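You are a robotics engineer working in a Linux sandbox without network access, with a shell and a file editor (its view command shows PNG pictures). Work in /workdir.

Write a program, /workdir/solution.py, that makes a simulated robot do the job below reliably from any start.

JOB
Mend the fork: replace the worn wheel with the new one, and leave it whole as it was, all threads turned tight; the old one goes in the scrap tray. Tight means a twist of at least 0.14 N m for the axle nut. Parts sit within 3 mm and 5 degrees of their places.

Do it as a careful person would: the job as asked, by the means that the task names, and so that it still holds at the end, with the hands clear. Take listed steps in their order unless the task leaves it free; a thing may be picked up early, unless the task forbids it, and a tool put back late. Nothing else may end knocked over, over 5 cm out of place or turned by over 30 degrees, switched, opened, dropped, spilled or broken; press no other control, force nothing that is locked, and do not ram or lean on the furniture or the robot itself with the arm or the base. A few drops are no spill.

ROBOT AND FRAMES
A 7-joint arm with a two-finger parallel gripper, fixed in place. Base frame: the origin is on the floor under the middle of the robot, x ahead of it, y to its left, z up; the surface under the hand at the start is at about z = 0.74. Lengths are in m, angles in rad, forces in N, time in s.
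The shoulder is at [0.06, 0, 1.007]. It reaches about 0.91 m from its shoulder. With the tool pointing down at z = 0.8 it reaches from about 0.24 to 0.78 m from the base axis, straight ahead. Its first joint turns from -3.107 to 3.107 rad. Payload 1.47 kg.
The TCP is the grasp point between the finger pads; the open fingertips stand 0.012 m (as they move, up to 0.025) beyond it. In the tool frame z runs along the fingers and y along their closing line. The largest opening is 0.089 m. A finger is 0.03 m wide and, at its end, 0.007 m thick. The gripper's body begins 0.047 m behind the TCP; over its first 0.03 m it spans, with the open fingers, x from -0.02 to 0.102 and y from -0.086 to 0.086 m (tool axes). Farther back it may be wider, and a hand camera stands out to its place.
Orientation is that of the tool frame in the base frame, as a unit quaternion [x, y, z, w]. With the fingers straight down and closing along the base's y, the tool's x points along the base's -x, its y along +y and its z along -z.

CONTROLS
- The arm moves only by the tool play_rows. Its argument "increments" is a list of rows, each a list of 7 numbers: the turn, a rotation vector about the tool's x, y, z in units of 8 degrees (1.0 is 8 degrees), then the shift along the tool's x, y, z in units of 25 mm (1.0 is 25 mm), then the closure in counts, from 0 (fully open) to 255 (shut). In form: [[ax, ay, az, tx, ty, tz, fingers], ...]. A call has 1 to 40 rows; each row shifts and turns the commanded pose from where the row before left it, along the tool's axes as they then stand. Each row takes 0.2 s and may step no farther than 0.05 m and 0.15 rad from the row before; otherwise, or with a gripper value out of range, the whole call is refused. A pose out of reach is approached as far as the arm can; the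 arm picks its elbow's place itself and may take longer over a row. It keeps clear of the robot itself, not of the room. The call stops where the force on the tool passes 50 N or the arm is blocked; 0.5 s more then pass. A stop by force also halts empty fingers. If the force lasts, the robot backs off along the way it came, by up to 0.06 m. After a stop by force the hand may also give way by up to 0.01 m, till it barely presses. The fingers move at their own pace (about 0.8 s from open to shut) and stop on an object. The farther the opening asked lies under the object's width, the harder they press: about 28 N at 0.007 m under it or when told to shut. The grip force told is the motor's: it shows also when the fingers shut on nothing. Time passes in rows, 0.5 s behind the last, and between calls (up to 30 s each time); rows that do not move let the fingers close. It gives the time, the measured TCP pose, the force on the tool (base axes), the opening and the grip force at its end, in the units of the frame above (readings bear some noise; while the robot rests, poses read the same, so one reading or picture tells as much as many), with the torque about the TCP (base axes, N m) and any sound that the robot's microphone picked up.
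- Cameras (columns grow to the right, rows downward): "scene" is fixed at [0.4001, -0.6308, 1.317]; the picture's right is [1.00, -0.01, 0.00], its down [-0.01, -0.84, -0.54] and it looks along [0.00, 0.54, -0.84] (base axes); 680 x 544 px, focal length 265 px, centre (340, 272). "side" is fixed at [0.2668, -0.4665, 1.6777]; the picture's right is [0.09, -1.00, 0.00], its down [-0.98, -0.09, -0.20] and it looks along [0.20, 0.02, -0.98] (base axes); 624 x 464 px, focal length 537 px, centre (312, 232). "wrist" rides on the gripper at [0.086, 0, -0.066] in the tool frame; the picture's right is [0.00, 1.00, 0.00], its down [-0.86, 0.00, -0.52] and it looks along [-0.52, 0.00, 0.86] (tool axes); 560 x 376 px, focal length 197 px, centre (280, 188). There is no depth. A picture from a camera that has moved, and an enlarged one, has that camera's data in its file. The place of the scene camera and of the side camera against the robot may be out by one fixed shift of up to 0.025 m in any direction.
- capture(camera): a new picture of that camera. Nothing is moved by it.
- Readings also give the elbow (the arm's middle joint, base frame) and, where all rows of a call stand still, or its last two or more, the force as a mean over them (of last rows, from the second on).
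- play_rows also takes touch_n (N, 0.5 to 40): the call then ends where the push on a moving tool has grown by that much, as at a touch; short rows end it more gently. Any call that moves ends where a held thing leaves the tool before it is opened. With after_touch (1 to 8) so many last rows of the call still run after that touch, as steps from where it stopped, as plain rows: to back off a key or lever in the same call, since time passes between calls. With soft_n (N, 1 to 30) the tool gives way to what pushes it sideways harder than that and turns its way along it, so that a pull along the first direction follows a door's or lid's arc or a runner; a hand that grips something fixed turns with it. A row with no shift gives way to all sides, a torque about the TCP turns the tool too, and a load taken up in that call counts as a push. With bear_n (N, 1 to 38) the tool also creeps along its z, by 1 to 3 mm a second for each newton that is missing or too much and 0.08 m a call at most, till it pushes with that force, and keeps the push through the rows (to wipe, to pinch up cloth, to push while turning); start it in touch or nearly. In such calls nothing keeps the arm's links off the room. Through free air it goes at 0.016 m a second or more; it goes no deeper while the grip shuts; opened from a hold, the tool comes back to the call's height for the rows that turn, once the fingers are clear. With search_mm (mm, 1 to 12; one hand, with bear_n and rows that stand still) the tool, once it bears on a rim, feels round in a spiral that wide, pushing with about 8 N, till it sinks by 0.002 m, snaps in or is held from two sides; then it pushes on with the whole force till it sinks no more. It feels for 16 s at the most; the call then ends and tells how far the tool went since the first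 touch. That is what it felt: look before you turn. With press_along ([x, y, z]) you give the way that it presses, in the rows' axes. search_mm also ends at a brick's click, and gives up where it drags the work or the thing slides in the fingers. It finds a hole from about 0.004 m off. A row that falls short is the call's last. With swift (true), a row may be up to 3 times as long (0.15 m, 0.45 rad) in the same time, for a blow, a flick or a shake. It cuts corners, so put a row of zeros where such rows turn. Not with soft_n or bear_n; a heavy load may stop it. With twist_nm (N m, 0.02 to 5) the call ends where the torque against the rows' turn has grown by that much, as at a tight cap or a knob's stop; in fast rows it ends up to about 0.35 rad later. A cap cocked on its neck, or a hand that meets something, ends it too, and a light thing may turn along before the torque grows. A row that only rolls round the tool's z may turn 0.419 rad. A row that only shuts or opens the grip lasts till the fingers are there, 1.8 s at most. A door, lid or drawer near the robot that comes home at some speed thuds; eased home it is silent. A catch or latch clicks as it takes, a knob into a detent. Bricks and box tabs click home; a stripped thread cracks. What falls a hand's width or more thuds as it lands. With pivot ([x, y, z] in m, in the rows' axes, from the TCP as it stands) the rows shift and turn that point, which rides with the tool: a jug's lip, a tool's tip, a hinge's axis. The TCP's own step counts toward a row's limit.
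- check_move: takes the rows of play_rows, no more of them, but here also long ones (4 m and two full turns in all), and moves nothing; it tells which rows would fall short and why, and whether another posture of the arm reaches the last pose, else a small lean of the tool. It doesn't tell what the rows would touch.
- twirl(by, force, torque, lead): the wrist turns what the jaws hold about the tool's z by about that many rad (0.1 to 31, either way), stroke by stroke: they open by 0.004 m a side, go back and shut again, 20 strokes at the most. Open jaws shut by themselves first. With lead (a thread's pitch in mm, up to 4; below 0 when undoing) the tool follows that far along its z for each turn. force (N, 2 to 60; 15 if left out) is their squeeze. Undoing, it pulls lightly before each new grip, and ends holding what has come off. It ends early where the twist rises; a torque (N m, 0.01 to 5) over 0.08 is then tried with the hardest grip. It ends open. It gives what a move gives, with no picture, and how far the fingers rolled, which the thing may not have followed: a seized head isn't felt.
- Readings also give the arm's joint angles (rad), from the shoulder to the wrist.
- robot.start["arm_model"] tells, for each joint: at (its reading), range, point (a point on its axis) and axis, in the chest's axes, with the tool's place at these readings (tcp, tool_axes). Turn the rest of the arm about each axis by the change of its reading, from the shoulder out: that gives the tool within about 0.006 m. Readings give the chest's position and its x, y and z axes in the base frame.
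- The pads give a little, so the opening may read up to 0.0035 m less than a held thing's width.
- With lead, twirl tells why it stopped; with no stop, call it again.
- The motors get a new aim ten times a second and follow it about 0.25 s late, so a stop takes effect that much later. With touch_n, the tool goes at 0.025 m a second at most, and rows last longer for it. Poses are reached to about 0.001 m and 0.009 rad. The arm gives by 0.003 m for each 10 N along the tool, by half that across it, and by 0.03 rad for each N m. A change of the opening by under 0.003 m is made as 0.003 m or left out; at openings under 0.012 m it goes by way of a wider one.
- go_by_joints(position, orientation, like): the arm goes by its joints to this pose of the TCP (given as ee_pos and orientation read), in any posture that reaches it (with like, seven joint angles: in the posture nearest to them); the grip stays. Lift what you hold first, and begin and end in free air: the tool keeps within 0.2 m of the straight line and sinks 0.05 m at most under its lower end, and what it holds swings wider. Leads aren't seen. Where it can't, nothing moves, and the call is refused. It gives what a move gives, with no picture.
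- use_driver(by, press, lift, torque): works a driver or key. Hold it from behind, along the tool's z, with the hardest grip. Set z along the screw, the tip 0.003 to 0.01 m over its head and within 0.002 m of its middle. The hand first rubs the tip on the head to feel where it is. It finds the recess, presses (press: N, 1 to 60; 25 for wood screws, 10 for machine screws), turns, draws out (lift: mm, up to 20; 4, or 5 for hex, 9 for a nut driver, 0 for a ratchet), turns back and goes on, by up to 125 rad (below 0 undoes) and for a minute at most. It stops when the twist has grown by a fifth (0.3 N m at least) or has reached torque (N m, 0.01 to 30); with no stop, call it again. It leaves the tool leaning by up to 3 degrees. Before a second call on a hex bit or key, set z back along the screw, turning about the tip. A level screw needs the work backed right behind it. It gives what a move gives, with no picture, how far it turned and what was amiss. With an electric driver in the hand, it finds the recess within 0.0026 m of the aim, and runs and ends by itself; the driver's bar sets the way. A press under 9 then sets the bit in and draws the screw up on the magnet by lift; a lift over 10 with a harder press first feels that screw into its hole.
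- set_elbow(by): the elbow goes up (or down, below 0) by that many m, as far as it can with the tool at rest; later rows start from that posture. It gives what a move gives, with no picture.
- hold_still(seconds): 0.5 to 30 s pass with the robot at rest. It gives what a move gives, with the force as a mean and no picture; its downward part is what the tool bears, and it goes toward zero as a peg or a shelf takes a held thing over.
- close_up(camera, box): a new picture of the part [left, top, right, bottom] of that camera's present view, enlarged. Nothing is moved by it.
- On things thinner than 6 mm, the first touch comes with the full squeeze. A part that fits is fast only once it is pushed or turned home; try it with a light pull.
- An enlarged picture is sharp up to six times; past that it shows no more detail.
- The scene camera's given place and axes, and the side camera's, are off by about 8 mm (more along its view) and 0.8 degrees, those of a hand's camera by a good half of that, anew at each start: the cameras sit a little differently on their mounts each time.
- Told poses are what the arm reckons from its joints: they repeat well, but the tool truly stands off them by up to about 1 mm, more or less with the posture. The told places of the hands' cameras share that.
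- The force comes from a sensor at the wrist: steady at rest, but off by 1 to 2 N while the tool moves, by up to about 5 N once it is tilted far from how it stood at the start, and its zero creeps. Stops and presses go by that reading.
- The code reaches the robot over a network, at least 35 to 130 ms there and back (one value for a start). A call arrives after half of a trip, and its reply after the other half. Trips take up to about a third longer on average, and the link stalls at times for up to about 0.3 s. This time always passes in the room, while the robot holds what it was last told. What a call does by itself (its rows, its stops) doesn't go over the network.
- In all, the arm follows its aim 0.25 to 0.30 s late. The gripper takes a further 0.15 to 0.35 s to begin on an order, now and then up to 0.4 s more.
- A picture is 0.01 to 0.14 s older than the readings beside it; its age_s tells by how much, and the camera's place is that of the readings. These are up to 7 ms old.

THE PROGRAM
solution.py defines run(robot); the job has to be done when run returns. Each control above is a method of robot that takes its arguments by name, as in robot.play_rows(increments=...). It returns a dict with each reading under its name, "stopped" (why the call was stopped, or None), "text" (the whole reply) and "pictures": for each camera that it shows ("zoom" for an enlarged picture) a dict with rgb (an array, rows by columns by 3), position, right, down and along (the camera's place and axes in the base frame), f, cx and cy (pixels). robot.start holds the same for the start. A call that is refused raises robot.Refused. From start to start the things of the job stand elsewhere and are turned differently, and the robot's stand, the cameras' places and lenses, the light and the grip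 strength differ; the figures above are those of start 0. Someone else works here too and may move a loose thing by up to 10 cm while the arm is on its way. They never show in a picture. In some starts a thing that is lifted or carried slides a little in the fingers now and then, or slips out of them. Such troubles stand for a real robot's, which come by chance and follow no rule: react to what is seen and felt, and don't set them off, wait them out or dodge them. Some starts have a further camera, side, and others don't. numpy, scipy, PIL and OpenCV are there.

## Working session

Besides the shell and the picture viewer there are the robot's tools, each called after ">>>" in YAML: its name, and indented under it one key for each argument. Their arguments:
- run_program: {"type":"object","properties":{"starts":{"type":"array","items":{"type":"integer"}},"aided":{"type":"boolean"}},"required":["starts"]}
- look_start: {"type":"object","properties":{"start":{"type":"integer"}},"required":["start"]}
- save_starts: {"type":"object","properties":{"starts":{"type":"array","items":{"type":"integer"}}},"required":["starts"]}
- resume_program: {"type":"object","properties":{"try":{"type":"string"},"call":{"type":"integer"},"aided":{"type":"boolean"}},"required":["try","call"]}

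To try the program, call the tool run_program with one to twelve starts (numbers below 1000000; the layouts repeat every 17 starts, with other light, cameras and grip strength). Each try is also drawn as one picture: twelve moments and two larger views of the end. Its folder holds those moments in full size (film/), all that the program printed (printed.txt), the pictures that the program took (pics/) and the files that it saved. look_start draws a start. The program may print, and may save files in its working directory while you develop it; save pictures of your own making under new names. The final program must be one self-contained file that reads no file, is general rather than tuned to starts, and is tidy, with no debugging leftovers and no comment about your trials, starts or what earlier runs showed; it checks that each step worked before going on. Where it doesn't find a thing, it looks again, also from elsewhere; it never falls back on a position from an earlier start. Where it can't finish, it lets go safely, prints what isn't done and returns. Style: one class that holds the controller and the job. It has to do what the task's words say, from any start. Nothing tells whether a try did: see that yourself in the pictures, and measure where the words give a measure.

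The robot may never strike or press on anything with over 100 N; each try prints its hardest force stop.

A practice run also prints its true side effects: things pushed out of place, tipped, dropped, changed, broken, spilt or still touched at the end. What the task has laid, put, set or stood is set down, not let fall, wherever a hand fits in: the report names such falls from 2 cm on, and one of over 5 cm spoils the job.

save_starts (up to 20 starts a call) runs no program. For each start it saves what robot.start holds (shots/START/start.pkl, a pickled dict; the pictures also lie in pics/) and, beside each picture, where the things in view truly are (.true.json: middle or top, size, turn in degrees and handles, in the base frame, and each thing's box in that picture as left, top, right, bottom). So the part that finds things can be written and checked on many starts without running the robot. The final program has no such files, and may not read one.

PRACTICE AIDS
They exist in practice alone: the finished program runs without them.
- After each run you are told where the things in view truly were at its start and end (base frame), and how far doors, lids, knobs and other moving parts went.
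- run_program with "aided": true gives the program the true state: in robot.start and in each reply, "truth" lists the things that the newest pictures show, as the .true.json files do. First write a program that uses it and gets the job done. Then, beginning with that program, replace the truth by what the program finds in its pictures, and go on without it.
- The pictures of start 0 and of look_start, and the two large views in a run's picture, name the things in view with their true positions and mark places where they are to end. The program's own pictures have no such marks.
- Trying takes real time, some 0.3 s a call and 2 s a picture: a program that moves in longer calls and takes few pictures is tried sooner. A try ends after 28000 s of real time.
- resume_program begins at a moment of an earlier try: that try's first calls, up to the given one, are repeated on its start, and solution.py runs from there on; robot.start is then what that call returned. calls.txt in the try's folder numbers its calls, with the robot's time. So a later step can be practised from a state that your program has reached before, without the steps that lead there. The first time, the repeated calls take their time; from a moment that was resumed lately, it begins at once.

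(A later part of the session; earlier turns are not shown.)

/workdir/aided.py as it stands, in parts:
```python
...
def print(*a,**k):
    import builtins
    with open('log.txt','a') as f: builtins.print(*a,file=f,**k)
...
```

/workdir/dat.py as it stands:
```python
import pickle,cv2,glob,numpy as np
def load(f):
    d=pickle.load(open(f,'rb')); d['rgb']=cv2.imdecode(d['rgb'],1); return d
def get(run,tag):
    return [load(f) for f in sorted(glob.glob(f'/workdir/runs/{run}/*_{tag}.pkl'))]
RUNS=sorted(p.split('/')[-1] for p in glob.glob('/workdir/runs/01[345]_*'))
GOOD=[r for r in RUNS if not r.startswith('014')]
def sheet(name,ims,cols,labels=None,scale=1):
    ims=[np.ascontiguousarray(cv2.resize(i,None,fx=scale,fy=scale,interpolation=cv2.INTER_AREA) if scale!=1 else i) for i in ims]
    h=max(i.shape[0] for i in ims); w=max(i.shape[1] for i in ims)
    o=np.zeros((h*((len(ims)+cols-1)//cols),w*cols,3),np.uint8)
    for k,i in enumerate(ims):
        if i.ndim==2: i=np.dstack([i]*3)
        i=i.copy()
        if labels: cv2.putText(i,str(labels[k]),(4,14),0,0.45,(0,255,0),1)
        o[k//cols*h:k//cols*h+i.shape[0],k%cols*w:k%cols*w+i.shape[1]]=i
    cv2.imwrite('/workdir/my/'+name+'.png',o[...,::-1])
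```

View /workdir/my/t.png

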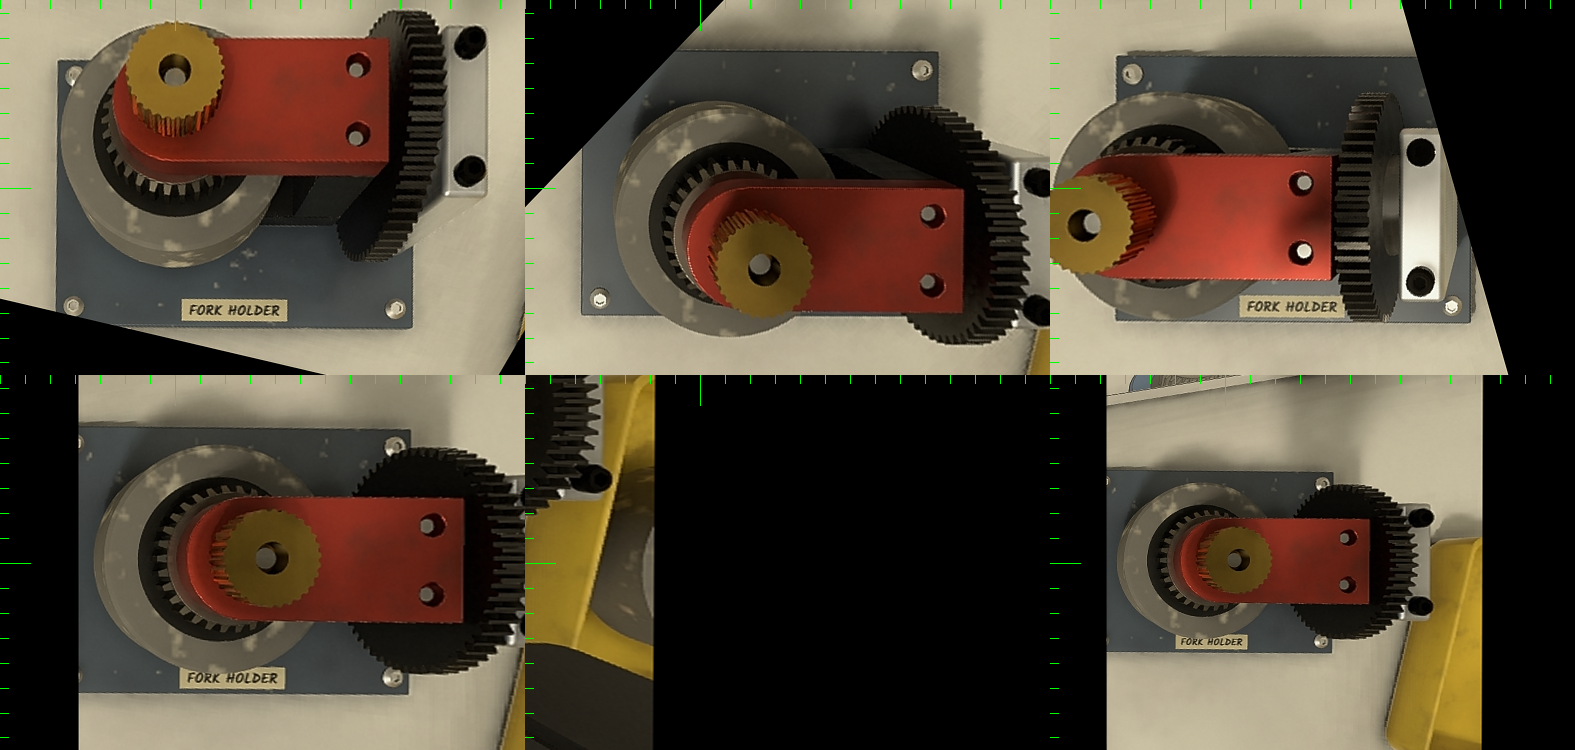

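```bash
cd /workdir && cat > vis.py <<'E'
from types import SimpleNamespace

import cv2
import numpy as np
from scipy.spatial.transform import Rotation

UP = np.array([0.0, 0.0, 1.0])

# Colour cues: weights on white-balanced red, green and blue.
RED = (1.0, -1.5, 0.5)
YELLOW = (-0.1, 1.1, -1.0)
BLUE = (-1.0, 0.0, 1.0)
LIGHT = (1 / 3, 1 / 3, 1 / 3)
DARK = (-1 / 3, -1 / 3, -1 / 3)
ANY = (0.0, 0.0, 0.0)


def wrap(angle):
    return (angle + np.pi) % (2 * np.pi) - np.pi


def frame(position=(0, 0, 0), turn=(0, 0, 0)):
    """A 4 x 4 pose from a position and a rotation vector."""
    pose = np.eye(4)
    pose[:3, :3] = Rotation.from_rotvec(turn).as_matrix()
    pose[:3, 3] = position
    return pose


def nudged(pose, change):
    """The pose, shifted and turned along its own axes."""
    return pose @ frame(change[:3], change[3:])


def carry(pose, points):
    return np.asarray(points) @ pose[:3, :3].T + pose[:3, 3]


def arc(radius, z, cue, wall=0.0, centre=(0, 0), span=(0, 2 * np.pi), count=40):
    """Edge points (place, outward normal, wall height, cue) on a circle; the cue is higher inside."""
    angles = span[0] + (span[1] - span[0]) * (np.arange(count) + 0.5) / count
    return np.array([[centre[0] + radius * c, centre[1] + radius * s, z, c, s, 0, wall, *cue]
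                     for c, s in zip(np.cos(angles), np.sin(angles))])


def line(start, end, z, cue, wall=0.0, count=20):
    """Edge points on a straight line; the cue is higher on its left."""
    start, along = np.array(start), np.subtract(end, start)
    normal = np.array([along[1], -along[0]]) / np.linalg.norm(along)
    return np.array([[*(start + along * (k + 0.5) / count), z, *normal, 0, wall, *cue] for k in range(count)])


def box(x0, x1, half, z, cue, wall, corner=0.002, count=24):
    """Edge points on a rectangle, without its corners."""
    return np.vstack([line((x0 + corner, -half), (x1 - corner, -half), z, cue, wall, count),
                      line((x1, corner - half), (x1, half - corner), z, cue, wall, count),
                      line((x1 - corner, half), (x0 + corner, half), z, cue, wall, count),
                      line((x0, half - corner), (x0, corner - half), z, cue, wall, count)])


def raised(edges, height):
    return edges + np.eye(10)[2] * height


def white_of(rgb):
    """The colour of the pale, nearly grey surfaces that fill most of a wide picture."""
    pixels = rgb[::4, ::4].reshape(-1, 3).astype(float)
    top, low = pixels.max(1), pixels.min(1)
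    pale = pixels[(low > 0.62 * top) & (top < 250)]
    pale = pale[pale.sum(1) >= np.median(pale.sum(1))]
    return np.median(pale, axis=0)


def make_view(picture, white, correction=np.eye(4)):
    pose = np.eye(4)
    pose[:3] = np.column_stack([picture[key] for key in ('right', 'down', 'along', 'position')])
    image = cv2.GaussianBlur((picture['rgb'] / white).astype(np.float32), (0, 0), 0.7)
    return SimpleNamespace(image=image, told=pose, pose=pose @ correction, f=picture['f'],
                           centre=np.array([picture['cx'], picture['cy']]) - 0.5)


def project(view, points):
    local = (points - view.pose[:3, 3]) @ view.pose[:3, :3]
    return view.centre + view.f * local[..., :2] / np.maximum(local[..., 2:], 1e-3)


def on_level(view, pixels, z):
    """Where the rays through these pixels meet a level plane."""
    rays = np.column_stack([(pixels - view.centre) / view.f, np.ones(len(pixels))]) @ view.pose[:3, :3].T
    return view.pose[:3, 3] + rays * ((z - view.pose[2, 3]) / np.minimum(rays[:, 2:], -1e-3))


def colours(view, pixels):
    """The picture's colours at a grid of pixels; NaN outside of it."""
    return cv2.remap(view.image, pixels.astype(np.float32), None, cv2.INTER_LINEAR,
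                     borderMode=cv2.BORDER_CONSTANT, borderValue=(np.nan,) * 3)


def outline(edges, pose, view):
    """The edge points in the part's frame; where a wall faces the camera, its foot is the outline."""
    eye = carry(np.linalg.inv(pose), view.pose[:3, 3])
    facing = np.sum((eye - edges[:, :3]) * edges[:, 3:6], axis=1) > 0
    return edges[:, :3] - np.outer(edges[:, 6] * facing, UP)


def contrast(edges, inner, outer):
    """How much the cue falls from the inner to the outer colours; arrays are edges by samples by 3."""
    step = inner - outer
    signed = np.einsum('nkc,nc->nk', step, edges[:, 7:])
    return np.where(edges[:, 7:].any(axis=1)[:, None], signed, np.linalg.norm(step, axis=2) / 1.7)


def match(edges, pose, view, reach):
    """Looks across each edge, within reach, for the step in colour that belongs to it."""
    points = outline(edges, pose, view)
    pixels = project(view, carry(pose, points))
    tangent = project(view, carry(pose, points + 1e-4 * np.cross(UP, edges[:, 3:6]))) - pixels
    scale = np.median(np.linalg.norm(tangent, axis=1)) / 1e-4
    normals = tangent[:, ::-1] * (-1, 1) / np.linalg.norm(tangent, axis=1, keepdims=True)
    span = max(2.0, reach * scale)
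    offsets = np.arange(-np.ceil(span) - 2, np.ceil(span) + 2.1, 0.5)
    profile = colours(view, pixels[:, None] + offsets[:, None] * normals[:, None])
    seen = np.isfinite(profile).all(axis=(1, 2))
    profile, offsets = np.nan_to_num(profile), offsets[2:-2]
    steps = contrast(edges, profile[:, :-4], profile[:, 4:]) / (profile.max(axis=2).mean(axis=1)[:, None] + 0.1)
    peaks = (steps[:, 1:-1] > steps[:, :-2]) & (steps[:, 1:-1] >= steps[:, 2:])
    best = np.argmax(peaks * steps[:, 1:-1] * np.exp(-(offsets[1:-1] / span) ** 2), axis=1)
    before, peak, after = (steps[np.arange(len(edges)), best + k] for k in range(3))
    shift = offsets[best + 1] + 0.25 * np.clip((after - before) / (2 * peak - before - after + 1e-9), -1, 1)
    weight = np.clip((peak - 0.04) / 0.08, 0, 1) * seen * peaks.any(axis=1)
    return SimpleNamespace(points=points, normals=normals, pixels=pixels + shift[:, None] * normals,
                           weight=weight, scale=scale, seen=seen)


def misses(found, pose, view):
    """How far, in metres, the part's edges lie from the steps found."""
    return np.sum((project(view, carry(pose, found.points)) - found.pixels) * found.normals, axis=1) / found.scale


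def settle(residuals, weight, start, spread, tolerance):
    """Robust least squares; spread tells how far each unknown may plausibly lie from zero."""
    values = np.array(start, float)
    for _ in range(4):
        errors = residuals(values)
        slopes = np.column_stack([(residuals(values + step) - errors) / 1e-3 for step in np.diag(spread) * 1e-3])
        trust = weight / (1 + (errors / tolerance) ** 2) ** 2 / (3 * tolerance) ** 2
        normal = slopes.T @ (slopes * trust[:, None]) + np.eye(len(values))
        values -= spread * np.linalg.solve(normal, slopes.T @ (trust * errors) + values / spread)
    return values


def fit(edges, pose, view, spread, reaches=(0.004, 0.0025, 0.0015, 0.001, 0.0007)):
    """Refines a part's pose on its edges; gives it with the share of the edges that agree."""
    change = np.zeros(6)
    for reach in reaches:
        found = match(edges, nudged(pose, change), view, reach)
        tolerance = max(0.4 * reach, 0.8 / found.scale)
        change = settle(lambda c: misses(found, nudged(pose, c), view), found.weight, change, np.array(spread), tolerance)
    pose = nudged(pose, change)
    return pose, float(np.mean(found.weight * (np.abs(misses(found, pose, view)) < max(0.0005, 1.0 / found.scale))))
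E
cat > dev.py <<'E'
from dat import *
from vis import *
def draw(view,edges,pose,reach=0.001,base=None):
    im=(np.clip(view.image*170,0,255)).astype(np.uint8) if base is None else base
    im=np.ascontiguousarray(im)
    f=match(edges,pose,view,reach); e=misses(f,pose,view); px=project(view,carry(pose,f.points))
    for p,w,x in zip(px,f.weight,e):
        if np.abs(p).max()<5000: cv2.circle(im,(int(round(p[0]*8)),int(round(p[1]*8))),10,(0,255,0) if w>0.3 and abs(x)<max(0.0005,1/f.scale) else (255,0,255),-1,cv2.LINE_AA,3)
    return im
def truejig(run):
    T=get(run,'over')[0]['truth']; A=T['axle nut']['centre']; return frame([A[0],A[1],0.74],[0,0,np.radians(T['red fork leg']['yaw'])])
def white(run): return white_of(get(run,'over')[0]['rgb'])
G=dict(x0=-0.046,x1=0.095,hw=0.053,pz=0.008,legw=0.018,legl=0.062,legz=0.077,legt=0.010,dx=0.054,dy=0.010,dr=0.003,nr=0.0127,nh=0.004,nz=0.090,lh=0.0045)
def legm(g):
    w,l,t=g['legw'],g['legl'],g['legt']
    return np.vstack([arc(w,0,RED,t,span=(np.pi/2,1.5*np.pi),count=28),line((0,-w),(l-.001,-w),0,RED,t,24),line((l,.001-w),(l,w-.001),0,RED,t,20),line((l-.001,w),(0,w),0,RED,t,24)]+[arc(g['dr'],0,ANY,centre=(g['dx'],s*g['dy']),count=14) for s in(-1,1)])
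def nutm(g,wall=0.013): return np.vstack([arc(g['nr'],0,YELLOW,wall,count=61),arc(g['nh'],0,ANY,count=30)])
def jigm(g): return np.vstack([box(g['x0'],g['x1'],g['hw'],g['pz'],DARK,g['pz']),raised(legm(g),g['legz']),raised(nutm(g,0),g['nz'])])
E
python3 - <<'E'
from dev import *
ims=[]
for r in ['015_start27','015_start19']:
    J=truejig(r); W=white(r); print(W)
    for d in get(r,'cal'):
        v=make_view(d,W); P,q=fit(jigm(G),J,v,[.01,.01,.01,.02,.02,.05],(0.008,0.006,0.004,0.0025,0.0015,0.001))
        D=np.linalg.inv(J)@P; print(np.round(D[:3,3]*1000,1),np.round(np.degrees(Rotation.from_matrix(D[:3,:3]).as_rotvec()),2),round(q,2)); ims.append(draw(v,jigm(G),P))
sheet('t',ims[:6],3)
E
```

```text
[184. 174. 147.]
[-0.4  2.2 -8.5] [-0.24  0.25 -0.51] 0.59
[ 1.9 -2.  -8.3] [-0.51  0.4  -0.25] 0.58
[-2.3 -3.5 -8.6] [-0.95 -0.18 -0.38] 0.52
[ 2.2  1.  -8.1] [-0.09  0.46 -0.43] 0.59
[188. 172. 146.]
[-2.1  1.   6. ] [ 1.38 -0.03  0.01] 0.46
[-1.6  3.5  8.7] [-0.05  0.89 -0.13] 0.54
[-0.9 -0.   3.3] [0.73 0.04 0.32] 0.51
[-3.5 -1.   7.4] [-0.68  0.16  0.32] 0.6
```

View /workdir/my/t.png

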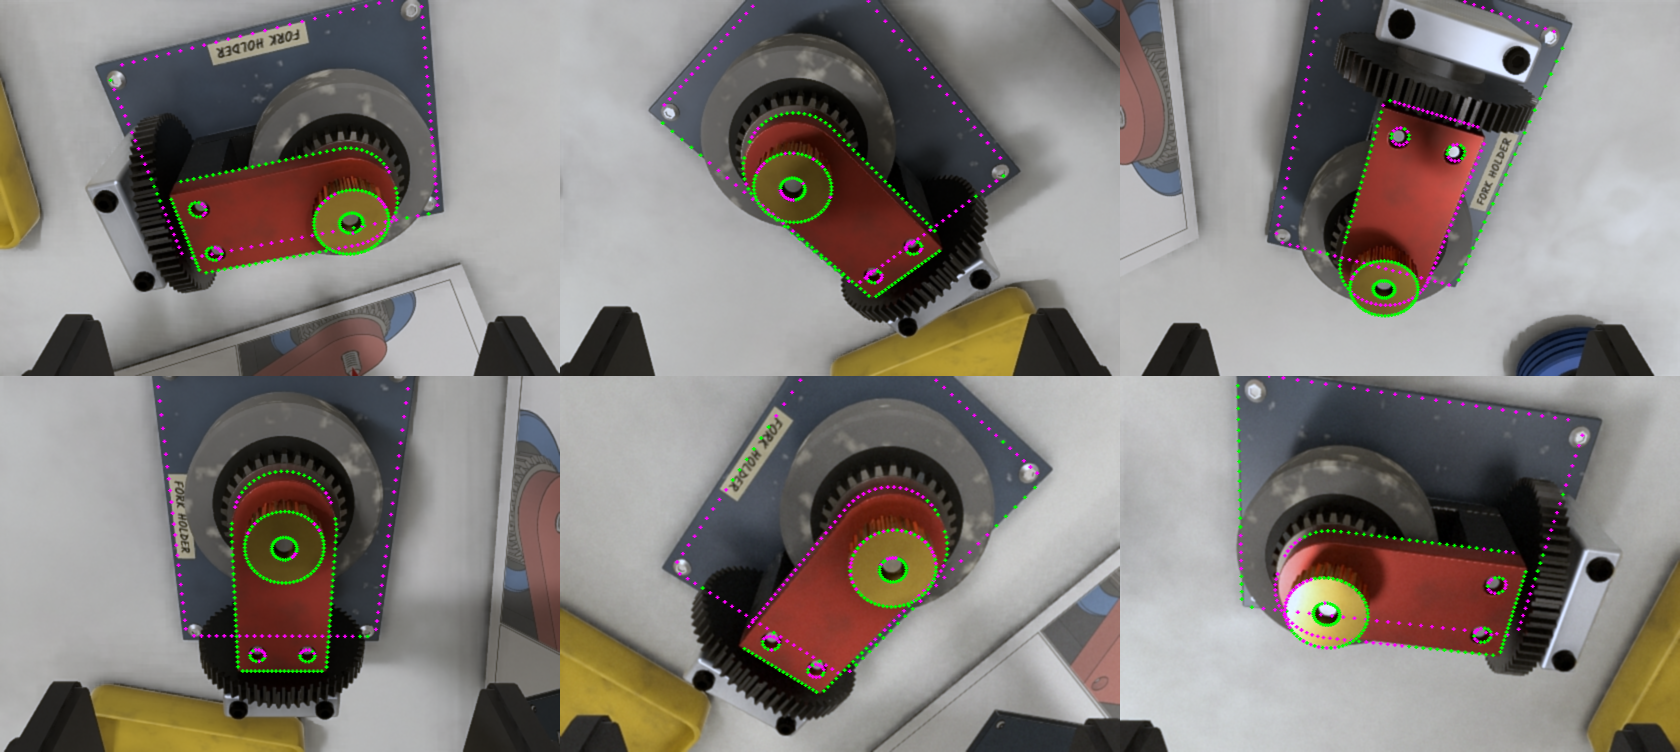

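```bash
cd /workdir && cat > ba.py <<'E'
from dev import *
import sys
G.update(x0=-0.049,x1=0.099,hw=0.056)
keys=['x0','x1','hw','pz','legw','legl','legz','legt','dx','dy','dr','nr','nh']
res=[];CAL={}
for r in RUNS:
    J=truejig(r); W=white(r); vs=[make_view(d,W) for d in get(r,'cal')]
    x=np.zeros(9+len(keys)); spread=np.array([.005]*3+[.01]*3+[.003,.003,.02]+[.001]*len(keys))
    def model(x): 
        g=dict(G); g.update({k:G[k]+d for k,d in zip(keys,x[9:])}); return jigm(g)
    def jp(x): return nudged(J,np.array([x[6],x[7],0,0,0,x[8]]))
    for reach in (0.01,0.007,0.004,0.0025,0.0015,0.001,0.0007):
        E=model(x)
        for v in vs: v.pose=nudged(v.told,x[:6])
        fs=[match(E,jp(x),v,reach) for v in vs]
        def resid(x):
            E=model(x); out=[]
            for v,f in zip(vs,fs):
                v.pose=nudged(v.told,x[:6]); f.points=outline(E,jp(x),v); out.append(misses(f,jp(x),v))
            return np.concatenate(out)
        sp=spread.copy()
        if reach>0.003: sp[9:]=1e-5
        x=settle(resid,np.concatenate([f.weight for f in fs]),x,sp,0.4*reach)
    e=resid(x); w=np.concatenate([f.weight for f in fs]); ok=(w>.5)&(abs(e)<.0005)
    print(r,np.round(x[:3]*1000,1),np.round(np.degrees(x[3:6]),2),np.round(x[6:8]*1000,1),round(np.degrees(x[8]),2),'in',round(ok.mean(),2),'rms',round(e[ok].std()*1000,3))
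    res.append([G[k]+d for k,d in zip(keys,x[9:])]); CAL[r]=(frame(x[:3],x[3:6]),jp(x))
res=np.array(res)*1000
for k,m,s in zip(keys,np.median(res,0),res.std(0)): print(k,round(m,2),round(s,2))
pickle.dump(CAL,open('my/cal.pkl','wb'))
E
time python3 ba.py
```

```text
013_start0 [-0.1  2.3  5.1] [-0.36  0.26  0.07] [ 0.2 -0.1] -0.34 in 0.7 rms 0.201
013_start5 [ 0.  -1.9 13.1] [-0.31  0.13  0.06] [-0.7 -0.7] 0.1 in 0.71 rms 0.197
014_start10 [-3.1 -0.5  2.1] [-0.51 -0.02  0.08] [0. 0.] 0.09 in 0.77 rms 0.188
014_start11 [ 0.6 -0.4  5.4] [-0.25 -0.02 -0.14] [0.8 0.6] -0.2 in 0.77 rms 0.182
014_start12 [-4.3  2.3 -5.2] [-0.41  0.    0.19] [-0.7 -0.4] 0.34 in 0.7 rms 0.178
014_start13 [ 1.8 -0.7  1.8] [-0.16  0.04 -0.04] [0.9 0. ] -0.1 in 0.67 rms 0.202
014_start14 [ 2.6 -1.4 -0.3] [-0.69 -0.29 -0.32] [0.2 0.4] -0.28 in 0.77 rms 0.171
014_start2 [-2.4  1.7  4.4] [ 0.02 -0.14 -0.07] [0.2 0.3] -0.18 in 0.73 rms 0.197
014_start3 [-5.2 -5.1  3.4] [-0.43 -0.17  0.07] [ 1.5 -2.2] 0.1 in 0.26 rms 0.194
014_start4 [ 2.  -4.8  9.1] [-0.12 -0.19 -0.13] [0.8 0.1] 0.04 in 0.68 rms 0.191
014_start6 [ 0.1  1.  -7.9] [-0.52  0.24  0.23] [ 0.5 -0.8] 0.22 in 0.7 rms 0.189
014_start7 [6.7 1.2 3.7] [0.07 0.21 0.03] [ 0.5 -0.7] -0.01 in 0.76 rms 0.179
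014_start8 [-4.2 -0.2  3.4] [-0.33  0.28  0.21] [-0.  -0.9] -0.23 in 0.74 rms 0.179
014_start9 [ 1.6  1.5 -8.4] [-0.38 -0.15 -0.21] [-0.4  0.4] -0.34 in 0.72 rms 0.169
015_start19 [ 1.4 -1.9  7.7] [-0.27 -0.66 -0.37] [-0.2 -0.4] 0.19 in 0.72 rms 0.186
015_start20 [ 2.1 -2.  -1.9] [-0.28  0.06 -0.01] [-0.8 -0.2] 0.01 in 0.73 rms 0.209
015_start21 [ 7.8 -0.3  6.9] [ 0.05  0.04 -0.09] [-0.1 -0.1] 0.27 in 0.71 rms 0.197
015_start23 [-4.9 -0.8  6.3] [-0.64 -0.54 -0.1 ] [ 1.  -0.2] -0.01 in 0.7 rms 0.217
015_start24 [-1.7 -0.7  1.2] [-0.12  0.52  0.44] [ 0.2 -1. ] 0.23 in 0.77 rms 0.176
015_start25 [ 0.5 -1.5 -5.3] [-0.29  0.01  0.02] [ 0.6 -1.1] 0.2 in 0.68 rms 0.212
015_start26 [ 3.  -2.3 -2.5] [-0.58  0.09 -0.1 ] [0.3 0.6] -0.19 in 0.74 rms 0.18
015_start27 [-1.1  0.3 -7.3] [-0.56  0.04 -0.03] [ 0.2 -0.2] -0.27 in 0.72 rms 0.221
015_start29 [ 1.5 -2.7 -1.8] [-0.37  0.27  0.1 ] [-1.  -0.4] 0.02 in 0.73 rms 0.193
015_start30 [ 2.1 -2.2  0.5] [-0.29 -0.24 -0.1 ] [ 0.5 -0.5] 0.37 in 0.71 rms 0.182
015_start32 [ 1.9 -0.5 -6.4] [-0.02  0.2   0.2 ] [-0.1  0.4] 0.28 in 0.71 rms 0.235
015_start33 [-0.9 -4.6  3. ] [-0.3  -0.49 -0.35] [0.2 0.4] -0.04 in 0.74 rms 0.199
x0 -49.03 0.2
x1 99.18 0.16
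hw 55.51 0.22
pz 7.42 0.19
legw 17.93 0.13
legl 62.2 0.27
legz 76.88 0.12
legt 10.12 0.16
dx 53.17 0.2
dy 10.01 0.06
dr 3.43 0.13
nr 12.85 0.1
nh 4.29 0.04
real	0m21.316s
user	0m21.421s
sys	0m0.080s
```

```bash
cd /workdir && cat > ba2.py <<'E'
from dev import *
import vis
G.update(x0=-0.049,x1=0.0992,hw=0.0555,pz=0.0074,dx=0.0532,dr=0.0034,nr=0.01285,nh=0.0043)
CAL=pickle.load(open('my/cal.pkl','rb'))
ims=[]
for r in ['015_start27','015_start19','015_start32']:
    C,J=CAL[r]; W=white(r)
    for d in get(r,'cal'):
        v=make_view(d,W,C); E=jigm(G); f=match(E,J,v,0.001); e=misses(f,J,v); px=project(v,carry(J,f.points))
        im=np.ascontiguousarray(np.clip(v.image*170,0,255).astype(np.uint8))
        for p,n,w,x in zip(px,f.normals,f.weight,e):
            if w>.5:
                q=p-n*x*30000; cv2.line(im,tuple(int(a) for a in p),tuple(int(a) for a in q),(0,255,0),1,cv2.LINE_AA); cv2.circle(im,tuple(int(a) for a in p),1,(255,255,255),-1)
        ims.append(im)
sheet('t',ims,3)
E
python3 ba2.py
```

```text
(no output)
```

View /workdir/my/t.png

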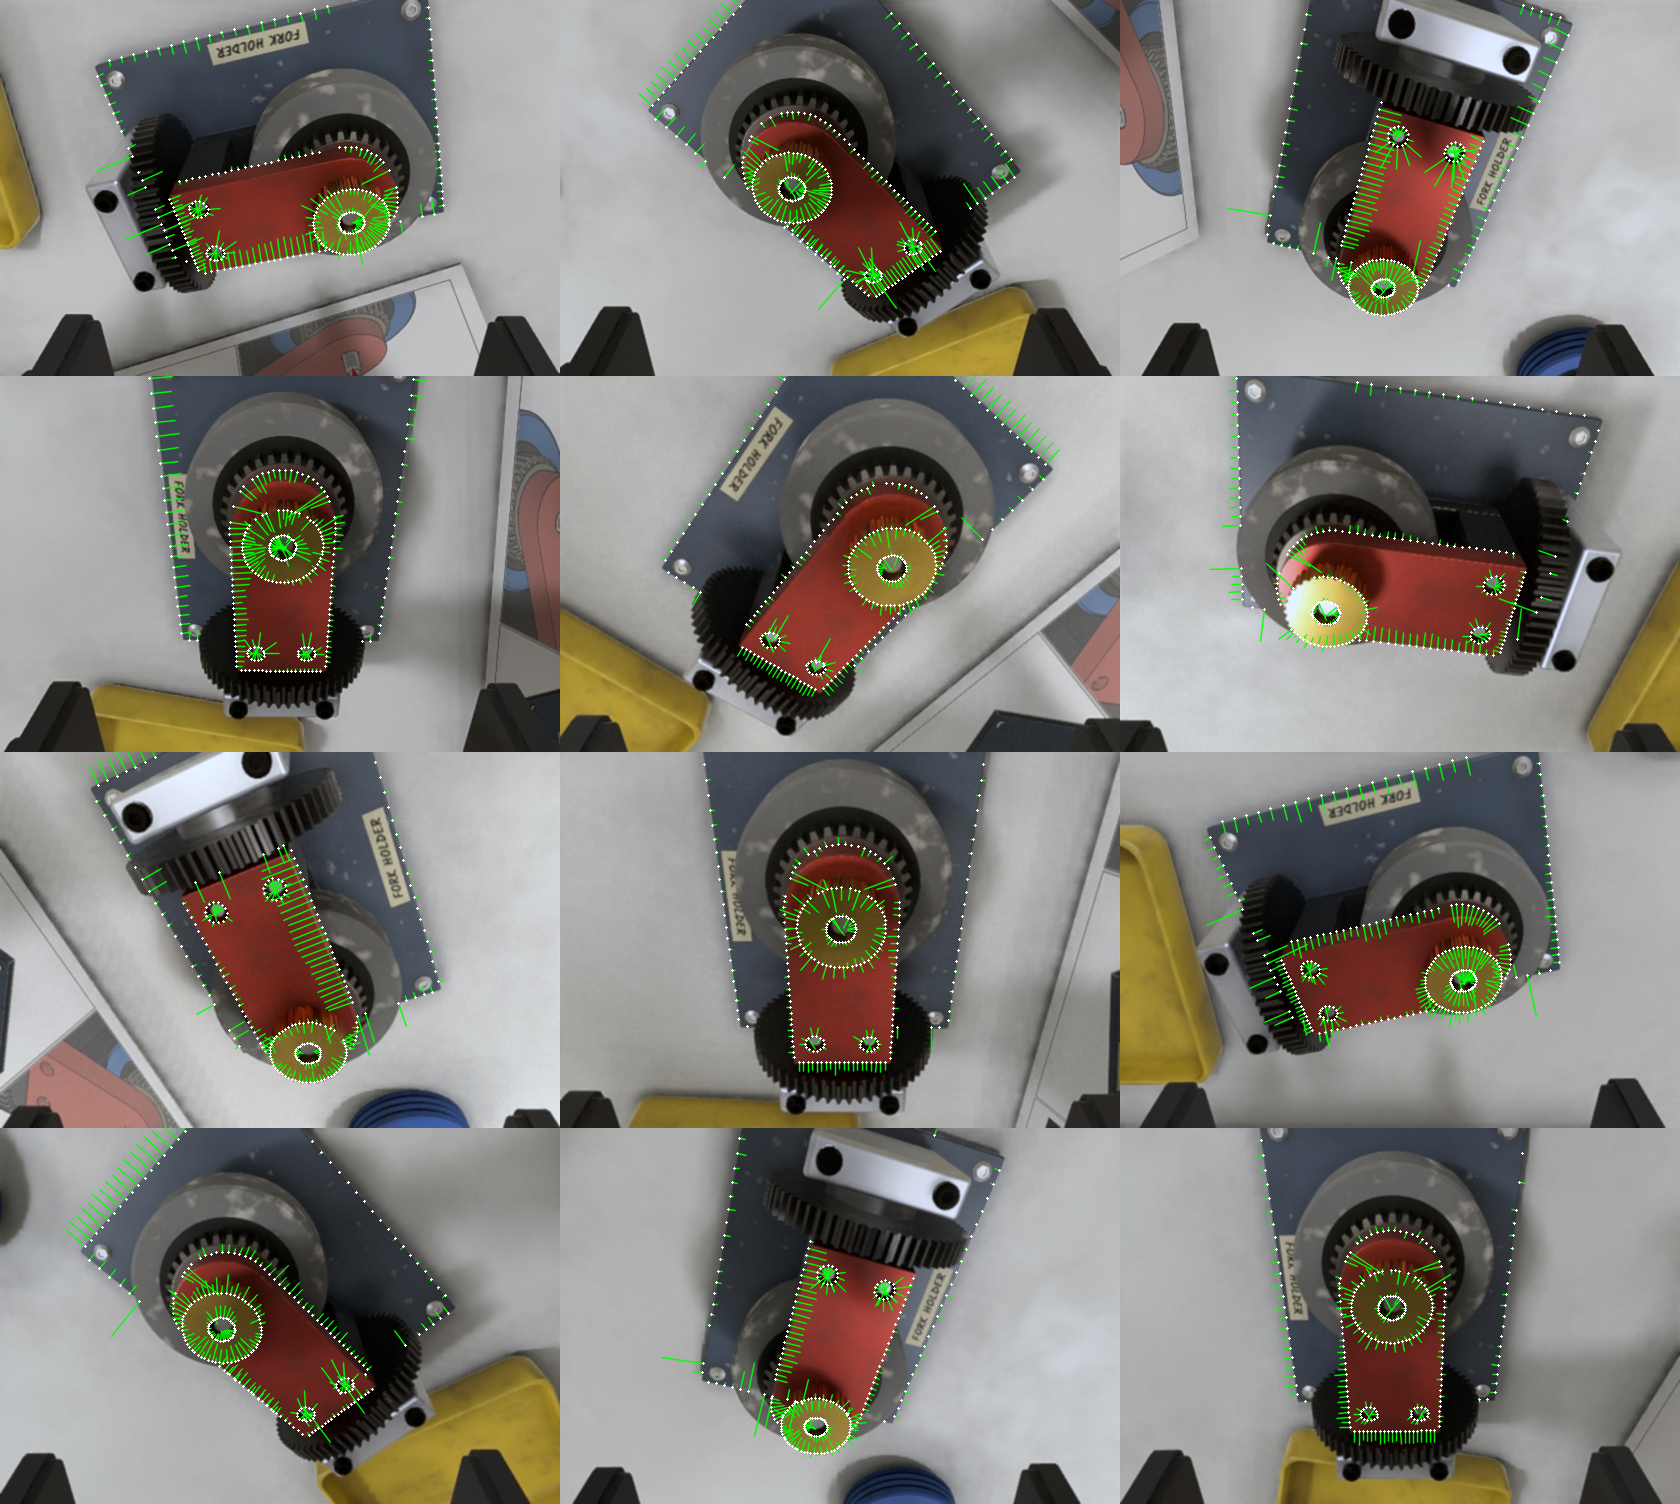

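```bash
cd /workdir && cat > ba3.py <<'E'
from dev import *
import sys
CAL=pickle.load(open('my/cal.pkl','rb'))
def wheelm(g): return np.vstack([arc(g['br'],g['bz'],DARK,count=30),arc(g['rr'],g['rz'],LIGHT,count=40),arc(g['tr'],g['tz'],tuple(-np.array(BLUE)),count=50),arc(g['R'],g['Rz'],BLUE,g['Rw'],count=50)])
def leg2(g):
    w,l,t=g['legw'],g['legl'],g['legt']
    return raised(np.vstack([arc(w,0,RED,t,span=(np.pi/2,1.5*np.pi),count=28),line((0,-w),(l-.001,-w),0,RED,t,24),line((l,.001-w),(l,w-.001),0,RED,t,20),line((l-.001,w),(0,w),0,RED,t,24)]+[arc(g['dr'],0,ANY,centre=(g['dx'],s*g['dy']),count=14) for s in(-1,1)]+[arc(g['lh'],0,ANY,count=20)]),g['z'])
def nut2(g): return raised(np.vstack([arc(g['nr'],0,YELLOW,g['w'],count=61),arc(g['nh'],0,ANY,count=30)]),g['z'])
jobs=dict(new=('new wheel',wheelm,dict(br=.0043,bz=.035,rr=.010,rz=.035,tr=.026,tz=.025,R=.038,Rz=.023,Rw=.021),0),
 red=('red fork leg',leg2,dict(legw=.018,legl=.062,legt=.01,dr=.0034,dx=.0532,dy=.01,lh=.0045,z=.01),0.022),
 axl=('axle nut',nut2,dict(nr=.0128,w=.013,nh=.0043,z=.013),0))
ims=[]
for tag,(name,mod,G,off) in jobs.items():
    keys=list(G); res=[]
    for r in GOOD:
        C,J=CAL[r]; W=white(r); ds=[get(r,k+'_'+tag) for k in('far','near','at')]
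        if not ds[0]: continue
        ds=[d[-1] for d in ds]; t=ds[-1]['truth'][name]
        if t['tilt']>2 or t['centre'][2]>0.76: continue
        vs=[make_view(d,W,C) for d in ds]; P0=frame([*t['centre'][:2],0.74],[0,0,np.radians(t['yaw'])])@frame([-off,0,0])
        x=np.zeros(3+len(keys)); spread=np.array([.002,.002,.02 if off else 1e-6]+[.001]*len(keys))
        model=lambda x: mod({k:G[k]+d for k,d in zip(keys,x[3:])})
        jp=lambda x: nudged(P0,np.array([x[0],x[1],0,0,0,x[2]]))
        for reach in (0.003,0.0025,0.002,0.0015,0.001,0.0007):
            fs=[match(model(x),jp(x),v,reach) for v in vs]
            def resid(x):
                E=model(x); out=[]
                for v,f in zip(vs,fs): f.points=outline(E,jp(x),v); out.append(misses(f,jp(x),v))
                return np.concatenate(out)
            x=settle(resid,np.concatenate([f.weight for f in fs]),x,spread*3,0.4*reach)
        e=resid(x); w=np.concatenate([f.weight for f in fs]); ok=(w>.5)&(abs(e)<.0005)
        res.append([G[k]+d for k,d in zip(keys,x[3:])]+[ok.mean()/1000,e[ok].std()])
        if r=='015_start20': ims+=[draw(v,model(x),jp(x)) for v in vs]
    res=np.array(res)*1000
    print(tag,len(res),[(k,float(round(m,2)),float(round(s,2))) for k,m,s in zip(keys+['in','rms'],np.median(res,0),res.std(0))])
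sheet('t',ims,3)
E
python3 ba3.py
```

```text
new 14 [('br', 4.27, 0.04), ('bz', 35.11, 0.76), ('rr', 9.64, 0.03), ('rz', 35.1, 0.75), ('tr', 27.03, 0.07), ('tz', 23.85, 0.73), ('R', 37.84, 0.1), ('Rz', 22.52, 0.71), ('Rw', 20.98, 0.61), ('in', 0.83, 0.05), ('rms', 0.17, 0.02)]
red 14 [('legw', 17.93, 0.04), ('legl', 62.24, 0.26), ('legt', 10.01, 0.28), ('dr', 3.5, 0.03), ('dx', 53.41, 0.24), ('dy', 10.03, 0.02), ('lh', 4.53, 0.04), ('z', 9.61, 0.74), ('in', 0.94, 0.03), ('rms', 0.16, 0.03)]
axl 14 [('nr', 12.75, 0.09), ('w', 10.43, 0.2), ('nh', 4.34, 0.02), ('z', 12.47, 0.77), ('in', 0.93, 0.04), ('rms', 0.21, 0.01)]
```

View /workdir/my/t.png

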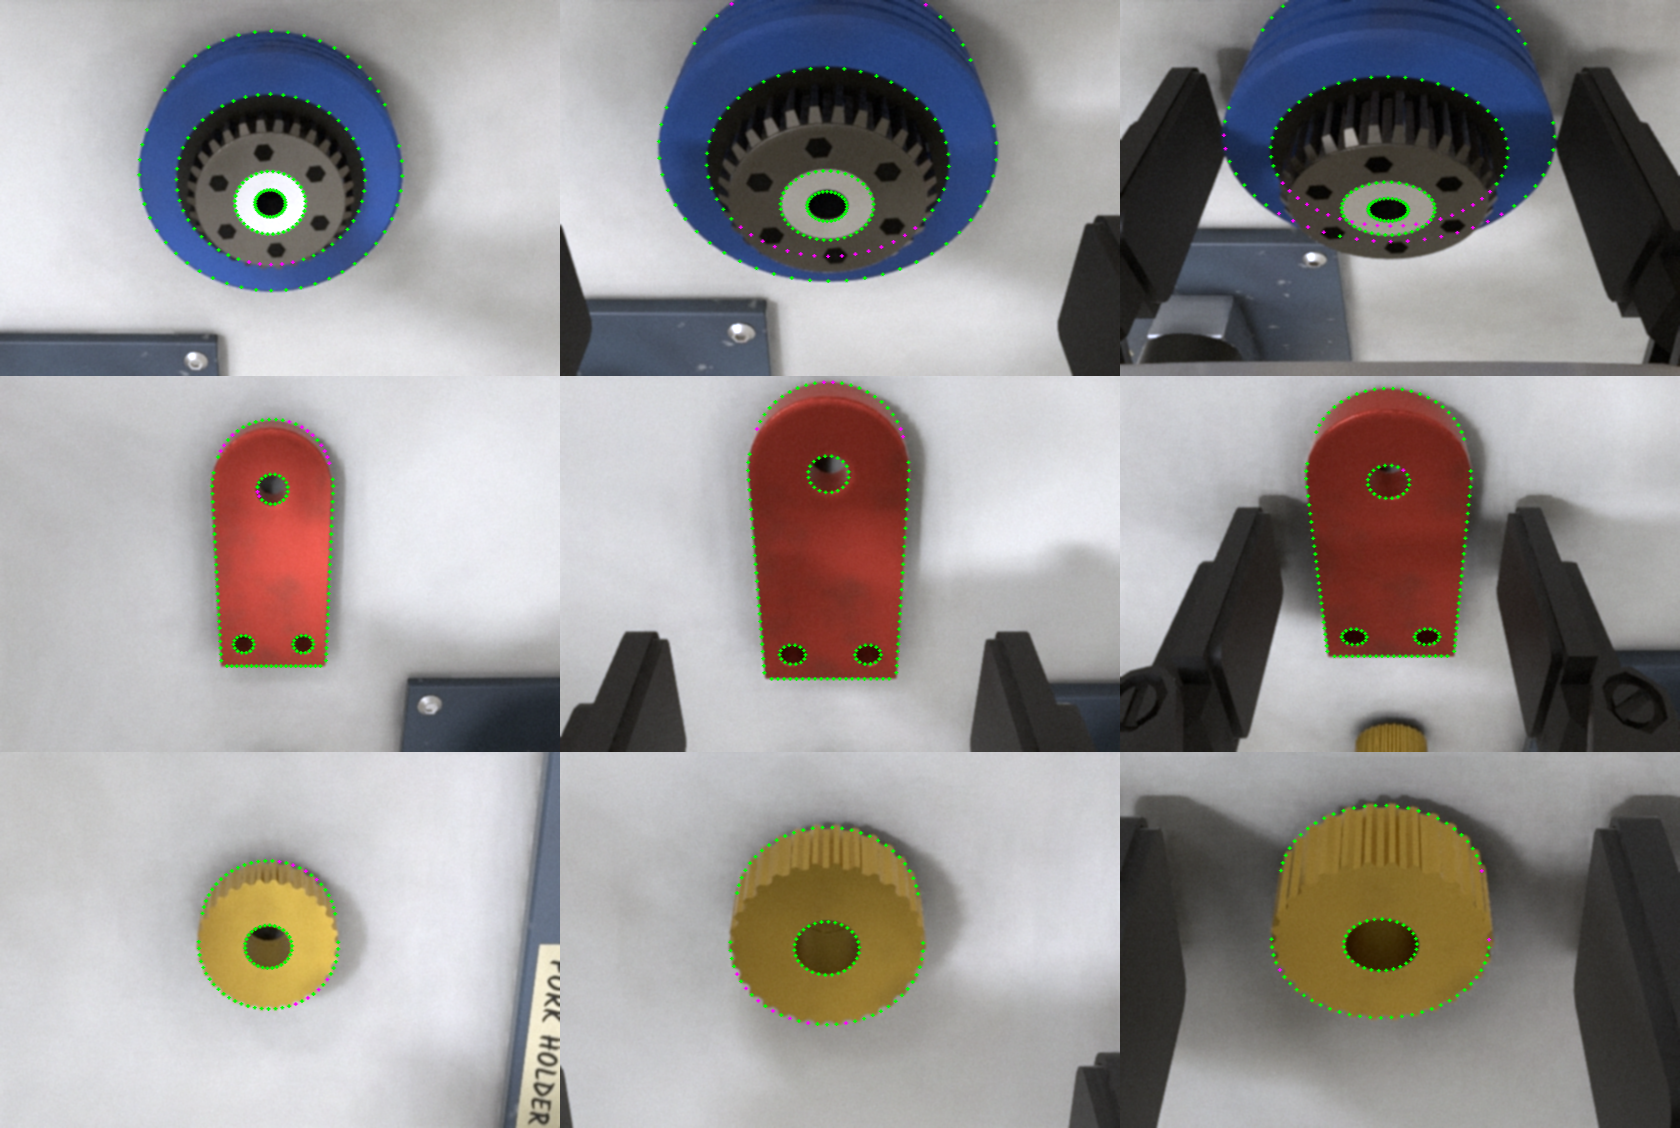

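```bash
cd /workdir && cat >> vis.py <<'E'


# The parts' edges, in frames with the origin on the bore's axis at the part's foot.
NUT_TOP = np.vstack([arc(0.01275, 0.013, YELLOW, count=61), arc(0.00434, 0.013, ANY, count=30)])
NUT_EDGES = np.vstack([arc(0.01275, 0.013, YELLOW, 0.0105, count=61), arc(0.00434, 0.013, ANY, count=30)])
LEG_OUTLINE = np.vstack([arc(0.0179, 0.01, RED, 0.01, span=(np.pi / 2, 1.5 * np.pi), count=28),
                         line((0, -0.0179), (0.061, -0.0179), 0.01, RED, 0.01, 24),
                         line((0.0621, -0.017), (0.0621, 0.017), 0.01, RED, 0.01, 20),
                         line((0.061, 0.0179), (0, 0.0179), 0.01, RED, 0.01, 24),
                         arc(0.0035, 0.01, ANY, centre=(0.0533, -0.01), count=14),
                         arc(0.0035, 0.01, ANY, centre=(0.0533, 0.01), count=14)])
LEG_EDGES = np.vstack([LEG_OUTLINE, arc(0.00453, 0.01, ANY, count=20)])
HUB = np.vstack([arc(0.00427, 0.035, DARK, count=30), arc(0.00964, 0.035, LIGHT)])
NEW_EDGES = np.vstack([HUB, arc(0.027, 0.0238, np.negative(BLUE), count=50), arc(0.03785, 0.0224, BLUE, 0.021, count=50)])
OLD_EDGES = np.vstack([HUB, arc(0.027, 0.0238, DARK, count=50), arc(0.03785, 0.0224, ANY, 0.021, count=50)])
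PLATE = box(-0.049, 0.0992, 0.0555, 0.0074, DARK, 0.0074)
FORK_EDGES = np.vstack([PLATE, raised(LEG_OUTLINE, 0.067), raised(NUT_TOP, 0.077)])
E
cat > t1.py <<'E'
from dev import *
CAL=pickle.load(open('my/cal.pkl','rb'))
def rep(P,P0):
    D=np.linalg.inv(P0)@P; return np.r_[D[:3,3]*1000,np.degrees(Rotation.from_matrix(D[:3,:3]).as_rotvec())]
np.set_printoptions(precision=2,suppress=True,linewidth=200)
ims=[]
for tag,E,z,yaw in (('nutjig',NUT_TOP,.077,1e-6),('nutgrip',NUT_TOP,.077,1e-6),('legjig',LEG_OUTLINE,.067,.03),('leggrip',LEG_OUTLINE,.067,.03),('oldjig',OLD_EDGES,.031,1e-6),('oldgrip',OLD_EDGES,.031,1e-6)):
    out=[]
    for r in GOOD:
        C,J=CAL[r]; d=get(r,tag)[0]; v=make_view(d,white(r),C); P0=J@frame([0,0,z])
        P,q=fit(E,P0,v,[.003,.003,.003,.03,.03,yaw]); out.append(np.r_[rep(P,P0),q])
        if r=='015_start20': ims.append(draw(v,E,P))
    out=np.array(out); print(tag,'mean',out.mean(0),'std',out.std(0))
for tag,E,z,yaw,name in (('nuthand',NUT_EDGES,-.0275,1e-6,0),('leghand',LEG_EDGES,-.026,.03,0),('oldhand',OLD_EDGES,-.021,1e-6,0),('hand_axl',NUT_EDGES,-.027,1e-6,0),('hand_red',LEG_EDGES,-.0265,.03,0),('hand_new',NEW_EDGES,-.021,1e-6,0)):
    print(tag); out=[]
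    for r in GOOD:
        C,J=CAL[r]; d=get(r,tag)
        if not d: continue
        d=d[0]; v=make_view(d,white(r),C); T=frame(d['tcp']); T[:3,:3]=d['R']
        P0=T@frame(turn=[0,np.pi,0])@frame([-0.024*(yaw>.01),0,z])
        P,q=max((fit(E,P0@frame([0,0,-dz]),v,[.003,.003,.003,.03,.03,yaw]) for dz in(0,.004,.008)),key=lambda a:a[1]); o=np.r_[rep(P,P0),q]; out.append(o)
        if abs(o[:5]).max()>1.5 or q<.6: print('  ',r,o)
        if r=='015_start20': ims.append(draw(v,E,P))
    out=np.array(out); print('   median',np.median(out,0),'mad',1.5*np.median(abs(out-np.median(out,0)),0))
sheet('t',ims,3)
E
python3 t1.py
```

```text
nutjig mean [-0.45  0.02  0.73  0.05 -0.03  0.    0.74] std [0.23 0.29 0.21 0.06 0.07 0.   0.02]
nutgrip mean [ 0.58  0.04 -0.31  0.1   0.01  0.    0.8 ] std [0.09 0.25 0.45 0.07 0.08 0.   0.03]
legjig mean [-0.43  0.08  0.07 -0.06 -0.24  0.02  0.87] std [0.22 0.15 0.64 0.09 0.15 0.05 0.02]
leggrip mean [-0.37  0.05 -0.47 -0.01 -0.74  0.03  0.89] std [0.31 0.34 0.63 0.1  0.12 0.14 0.02]
oldjig mean [-0.   -0.04  0.64 -0.04 -0.33  0.    0.78] std [0.33 0.27 0.66 0.08 0.11 0.   0.02]
oldgrip mean [-0.46  0.1   0.9   0.2  -0.11  0.    0.65] std [0.32 0.32 0.7  0.43 0.19 0.   0.01]
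nuthand
   013_start0 [-0.22  0.46 -4.41 -0.01 -0.03  0.    0.91]
   013_start5 [ 0.61  0.28 -3.22 -0.08 -0.    0.    0.92]
   015_start20 [ 0.85  0.39 -1.73 -0.33 -0.13 -0.    0.93]
   015_start23 [ 1.89 -0.67 -2.75  0.03  0.04 -0.    0.94]
   015_start25 [ 1.49 -0.47 -1.57 -0.24  0.01 -0.    0.92]
   015_start32 [ 0.09  0.17 -2.85 -0.13 -0.13 -0.    0.95]
   median [ 0.56  0.21 -0.89 -0.07 -0.05 -0.    0.92] mad [0.51 0.34 1.72 0.09 0.11 0.   0.02]
leghand
   013_start5 [-1.5  -0.64  0.06  0.04 -0.73  0.34  0.89]
   015_start25 [-0.16 -0.69 -1.76  0.13 -0.97  0.03  0.91]
   015_start26 [ 0.44  0.56 -1.65  0.22 -0.44  0.24  0.93]
   015_start29 [-0.95  0.04 -1.61 -0.16 -0.56  0.08  0.92]
   median [-0.35 -0.2  -0.59  0.02 -0.75  0.12  0.91] mad [0.68 0.69 0.58 0.24 0.25 0.36 0.02]
oldhand
   013_start0 [ 0.22  0.8   2.26  0.95 -0.1   0.    0.76]
   013_start5 [-2.01 -0.28  2.   -0.23 -0.01 -0.    0.76]
   015_start20 [-1.99 -0.72  0.91  0.06 -0.09 -0.    0.76]
   015_start21 [-1.14  0.69  1.6   0.51 -0.21  0.    0.72]
   015_start29 [-1.63  0.44  0.49  0.23  0.07  0.    0.75]
   015_start30 [ 0.09  0.05  1.94  0.34  0.07 -0.    0.77]
   median [-0.51 -0.12  0.96  0.31 -0.1   0.    0.75] mad [1.18 0.88 0.88 0.39 0.21 0.   0.01]
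hand_axl
   015_start19 [ 0.46 -0.44 -1.65 -0.02  0.18  0.    0.95]
   015_start24 [ 1.51 -0.92 -0.7   0.12 -0.28  0.    0.9 ]
   015_start27 [ 2.06 -0.79 -2.1  -0.09  0.   -0.    0.92]
   015_start30 [ 1.54 -0.44 -0.02 -0.22 -0.26 -0.    0.92]
   median [ 0.41 -0.4  -0.69 -0.01 -0.02 -0.    0.92] mad [0.38 0.58 0.98 0.15 0.16 0.   0.02]
hand_red
   013_start5 [-1.72 -0.82  0.72 -0.13 -0.06  0.47  0.89]
   015_start24 [-0.74  1.02 -8.89 -0.11  0.1   0.3   0.14]
   015_start27 [ 1.26 -0.76 -2.68  0.06 -0.11 -0.14  0.89]
   median [-0.25 -0.14 -0.28 -0.07 -0.37  0.26  0.89] mad [1.1  0.99 0.82 0.15 0.19 0.21 0.04]
hand_new
   013_start5 [-1.44 -0.79  2.01 -0.18 -0.28  0.    0.73]
   015_start23 [ 1.61  0.1   0.47  0.08 -0.    0.    0.74]
   015_start30 [ 0.58 -0.28  1.85  0.07 -0.04 -0.    0.75]
   median [ 0.65 -0.25  0.34 -0.02 -0.2  -0.    0.74] mad [0.47 0.42 0.95 0.11 0.12 0.   0.01]
```

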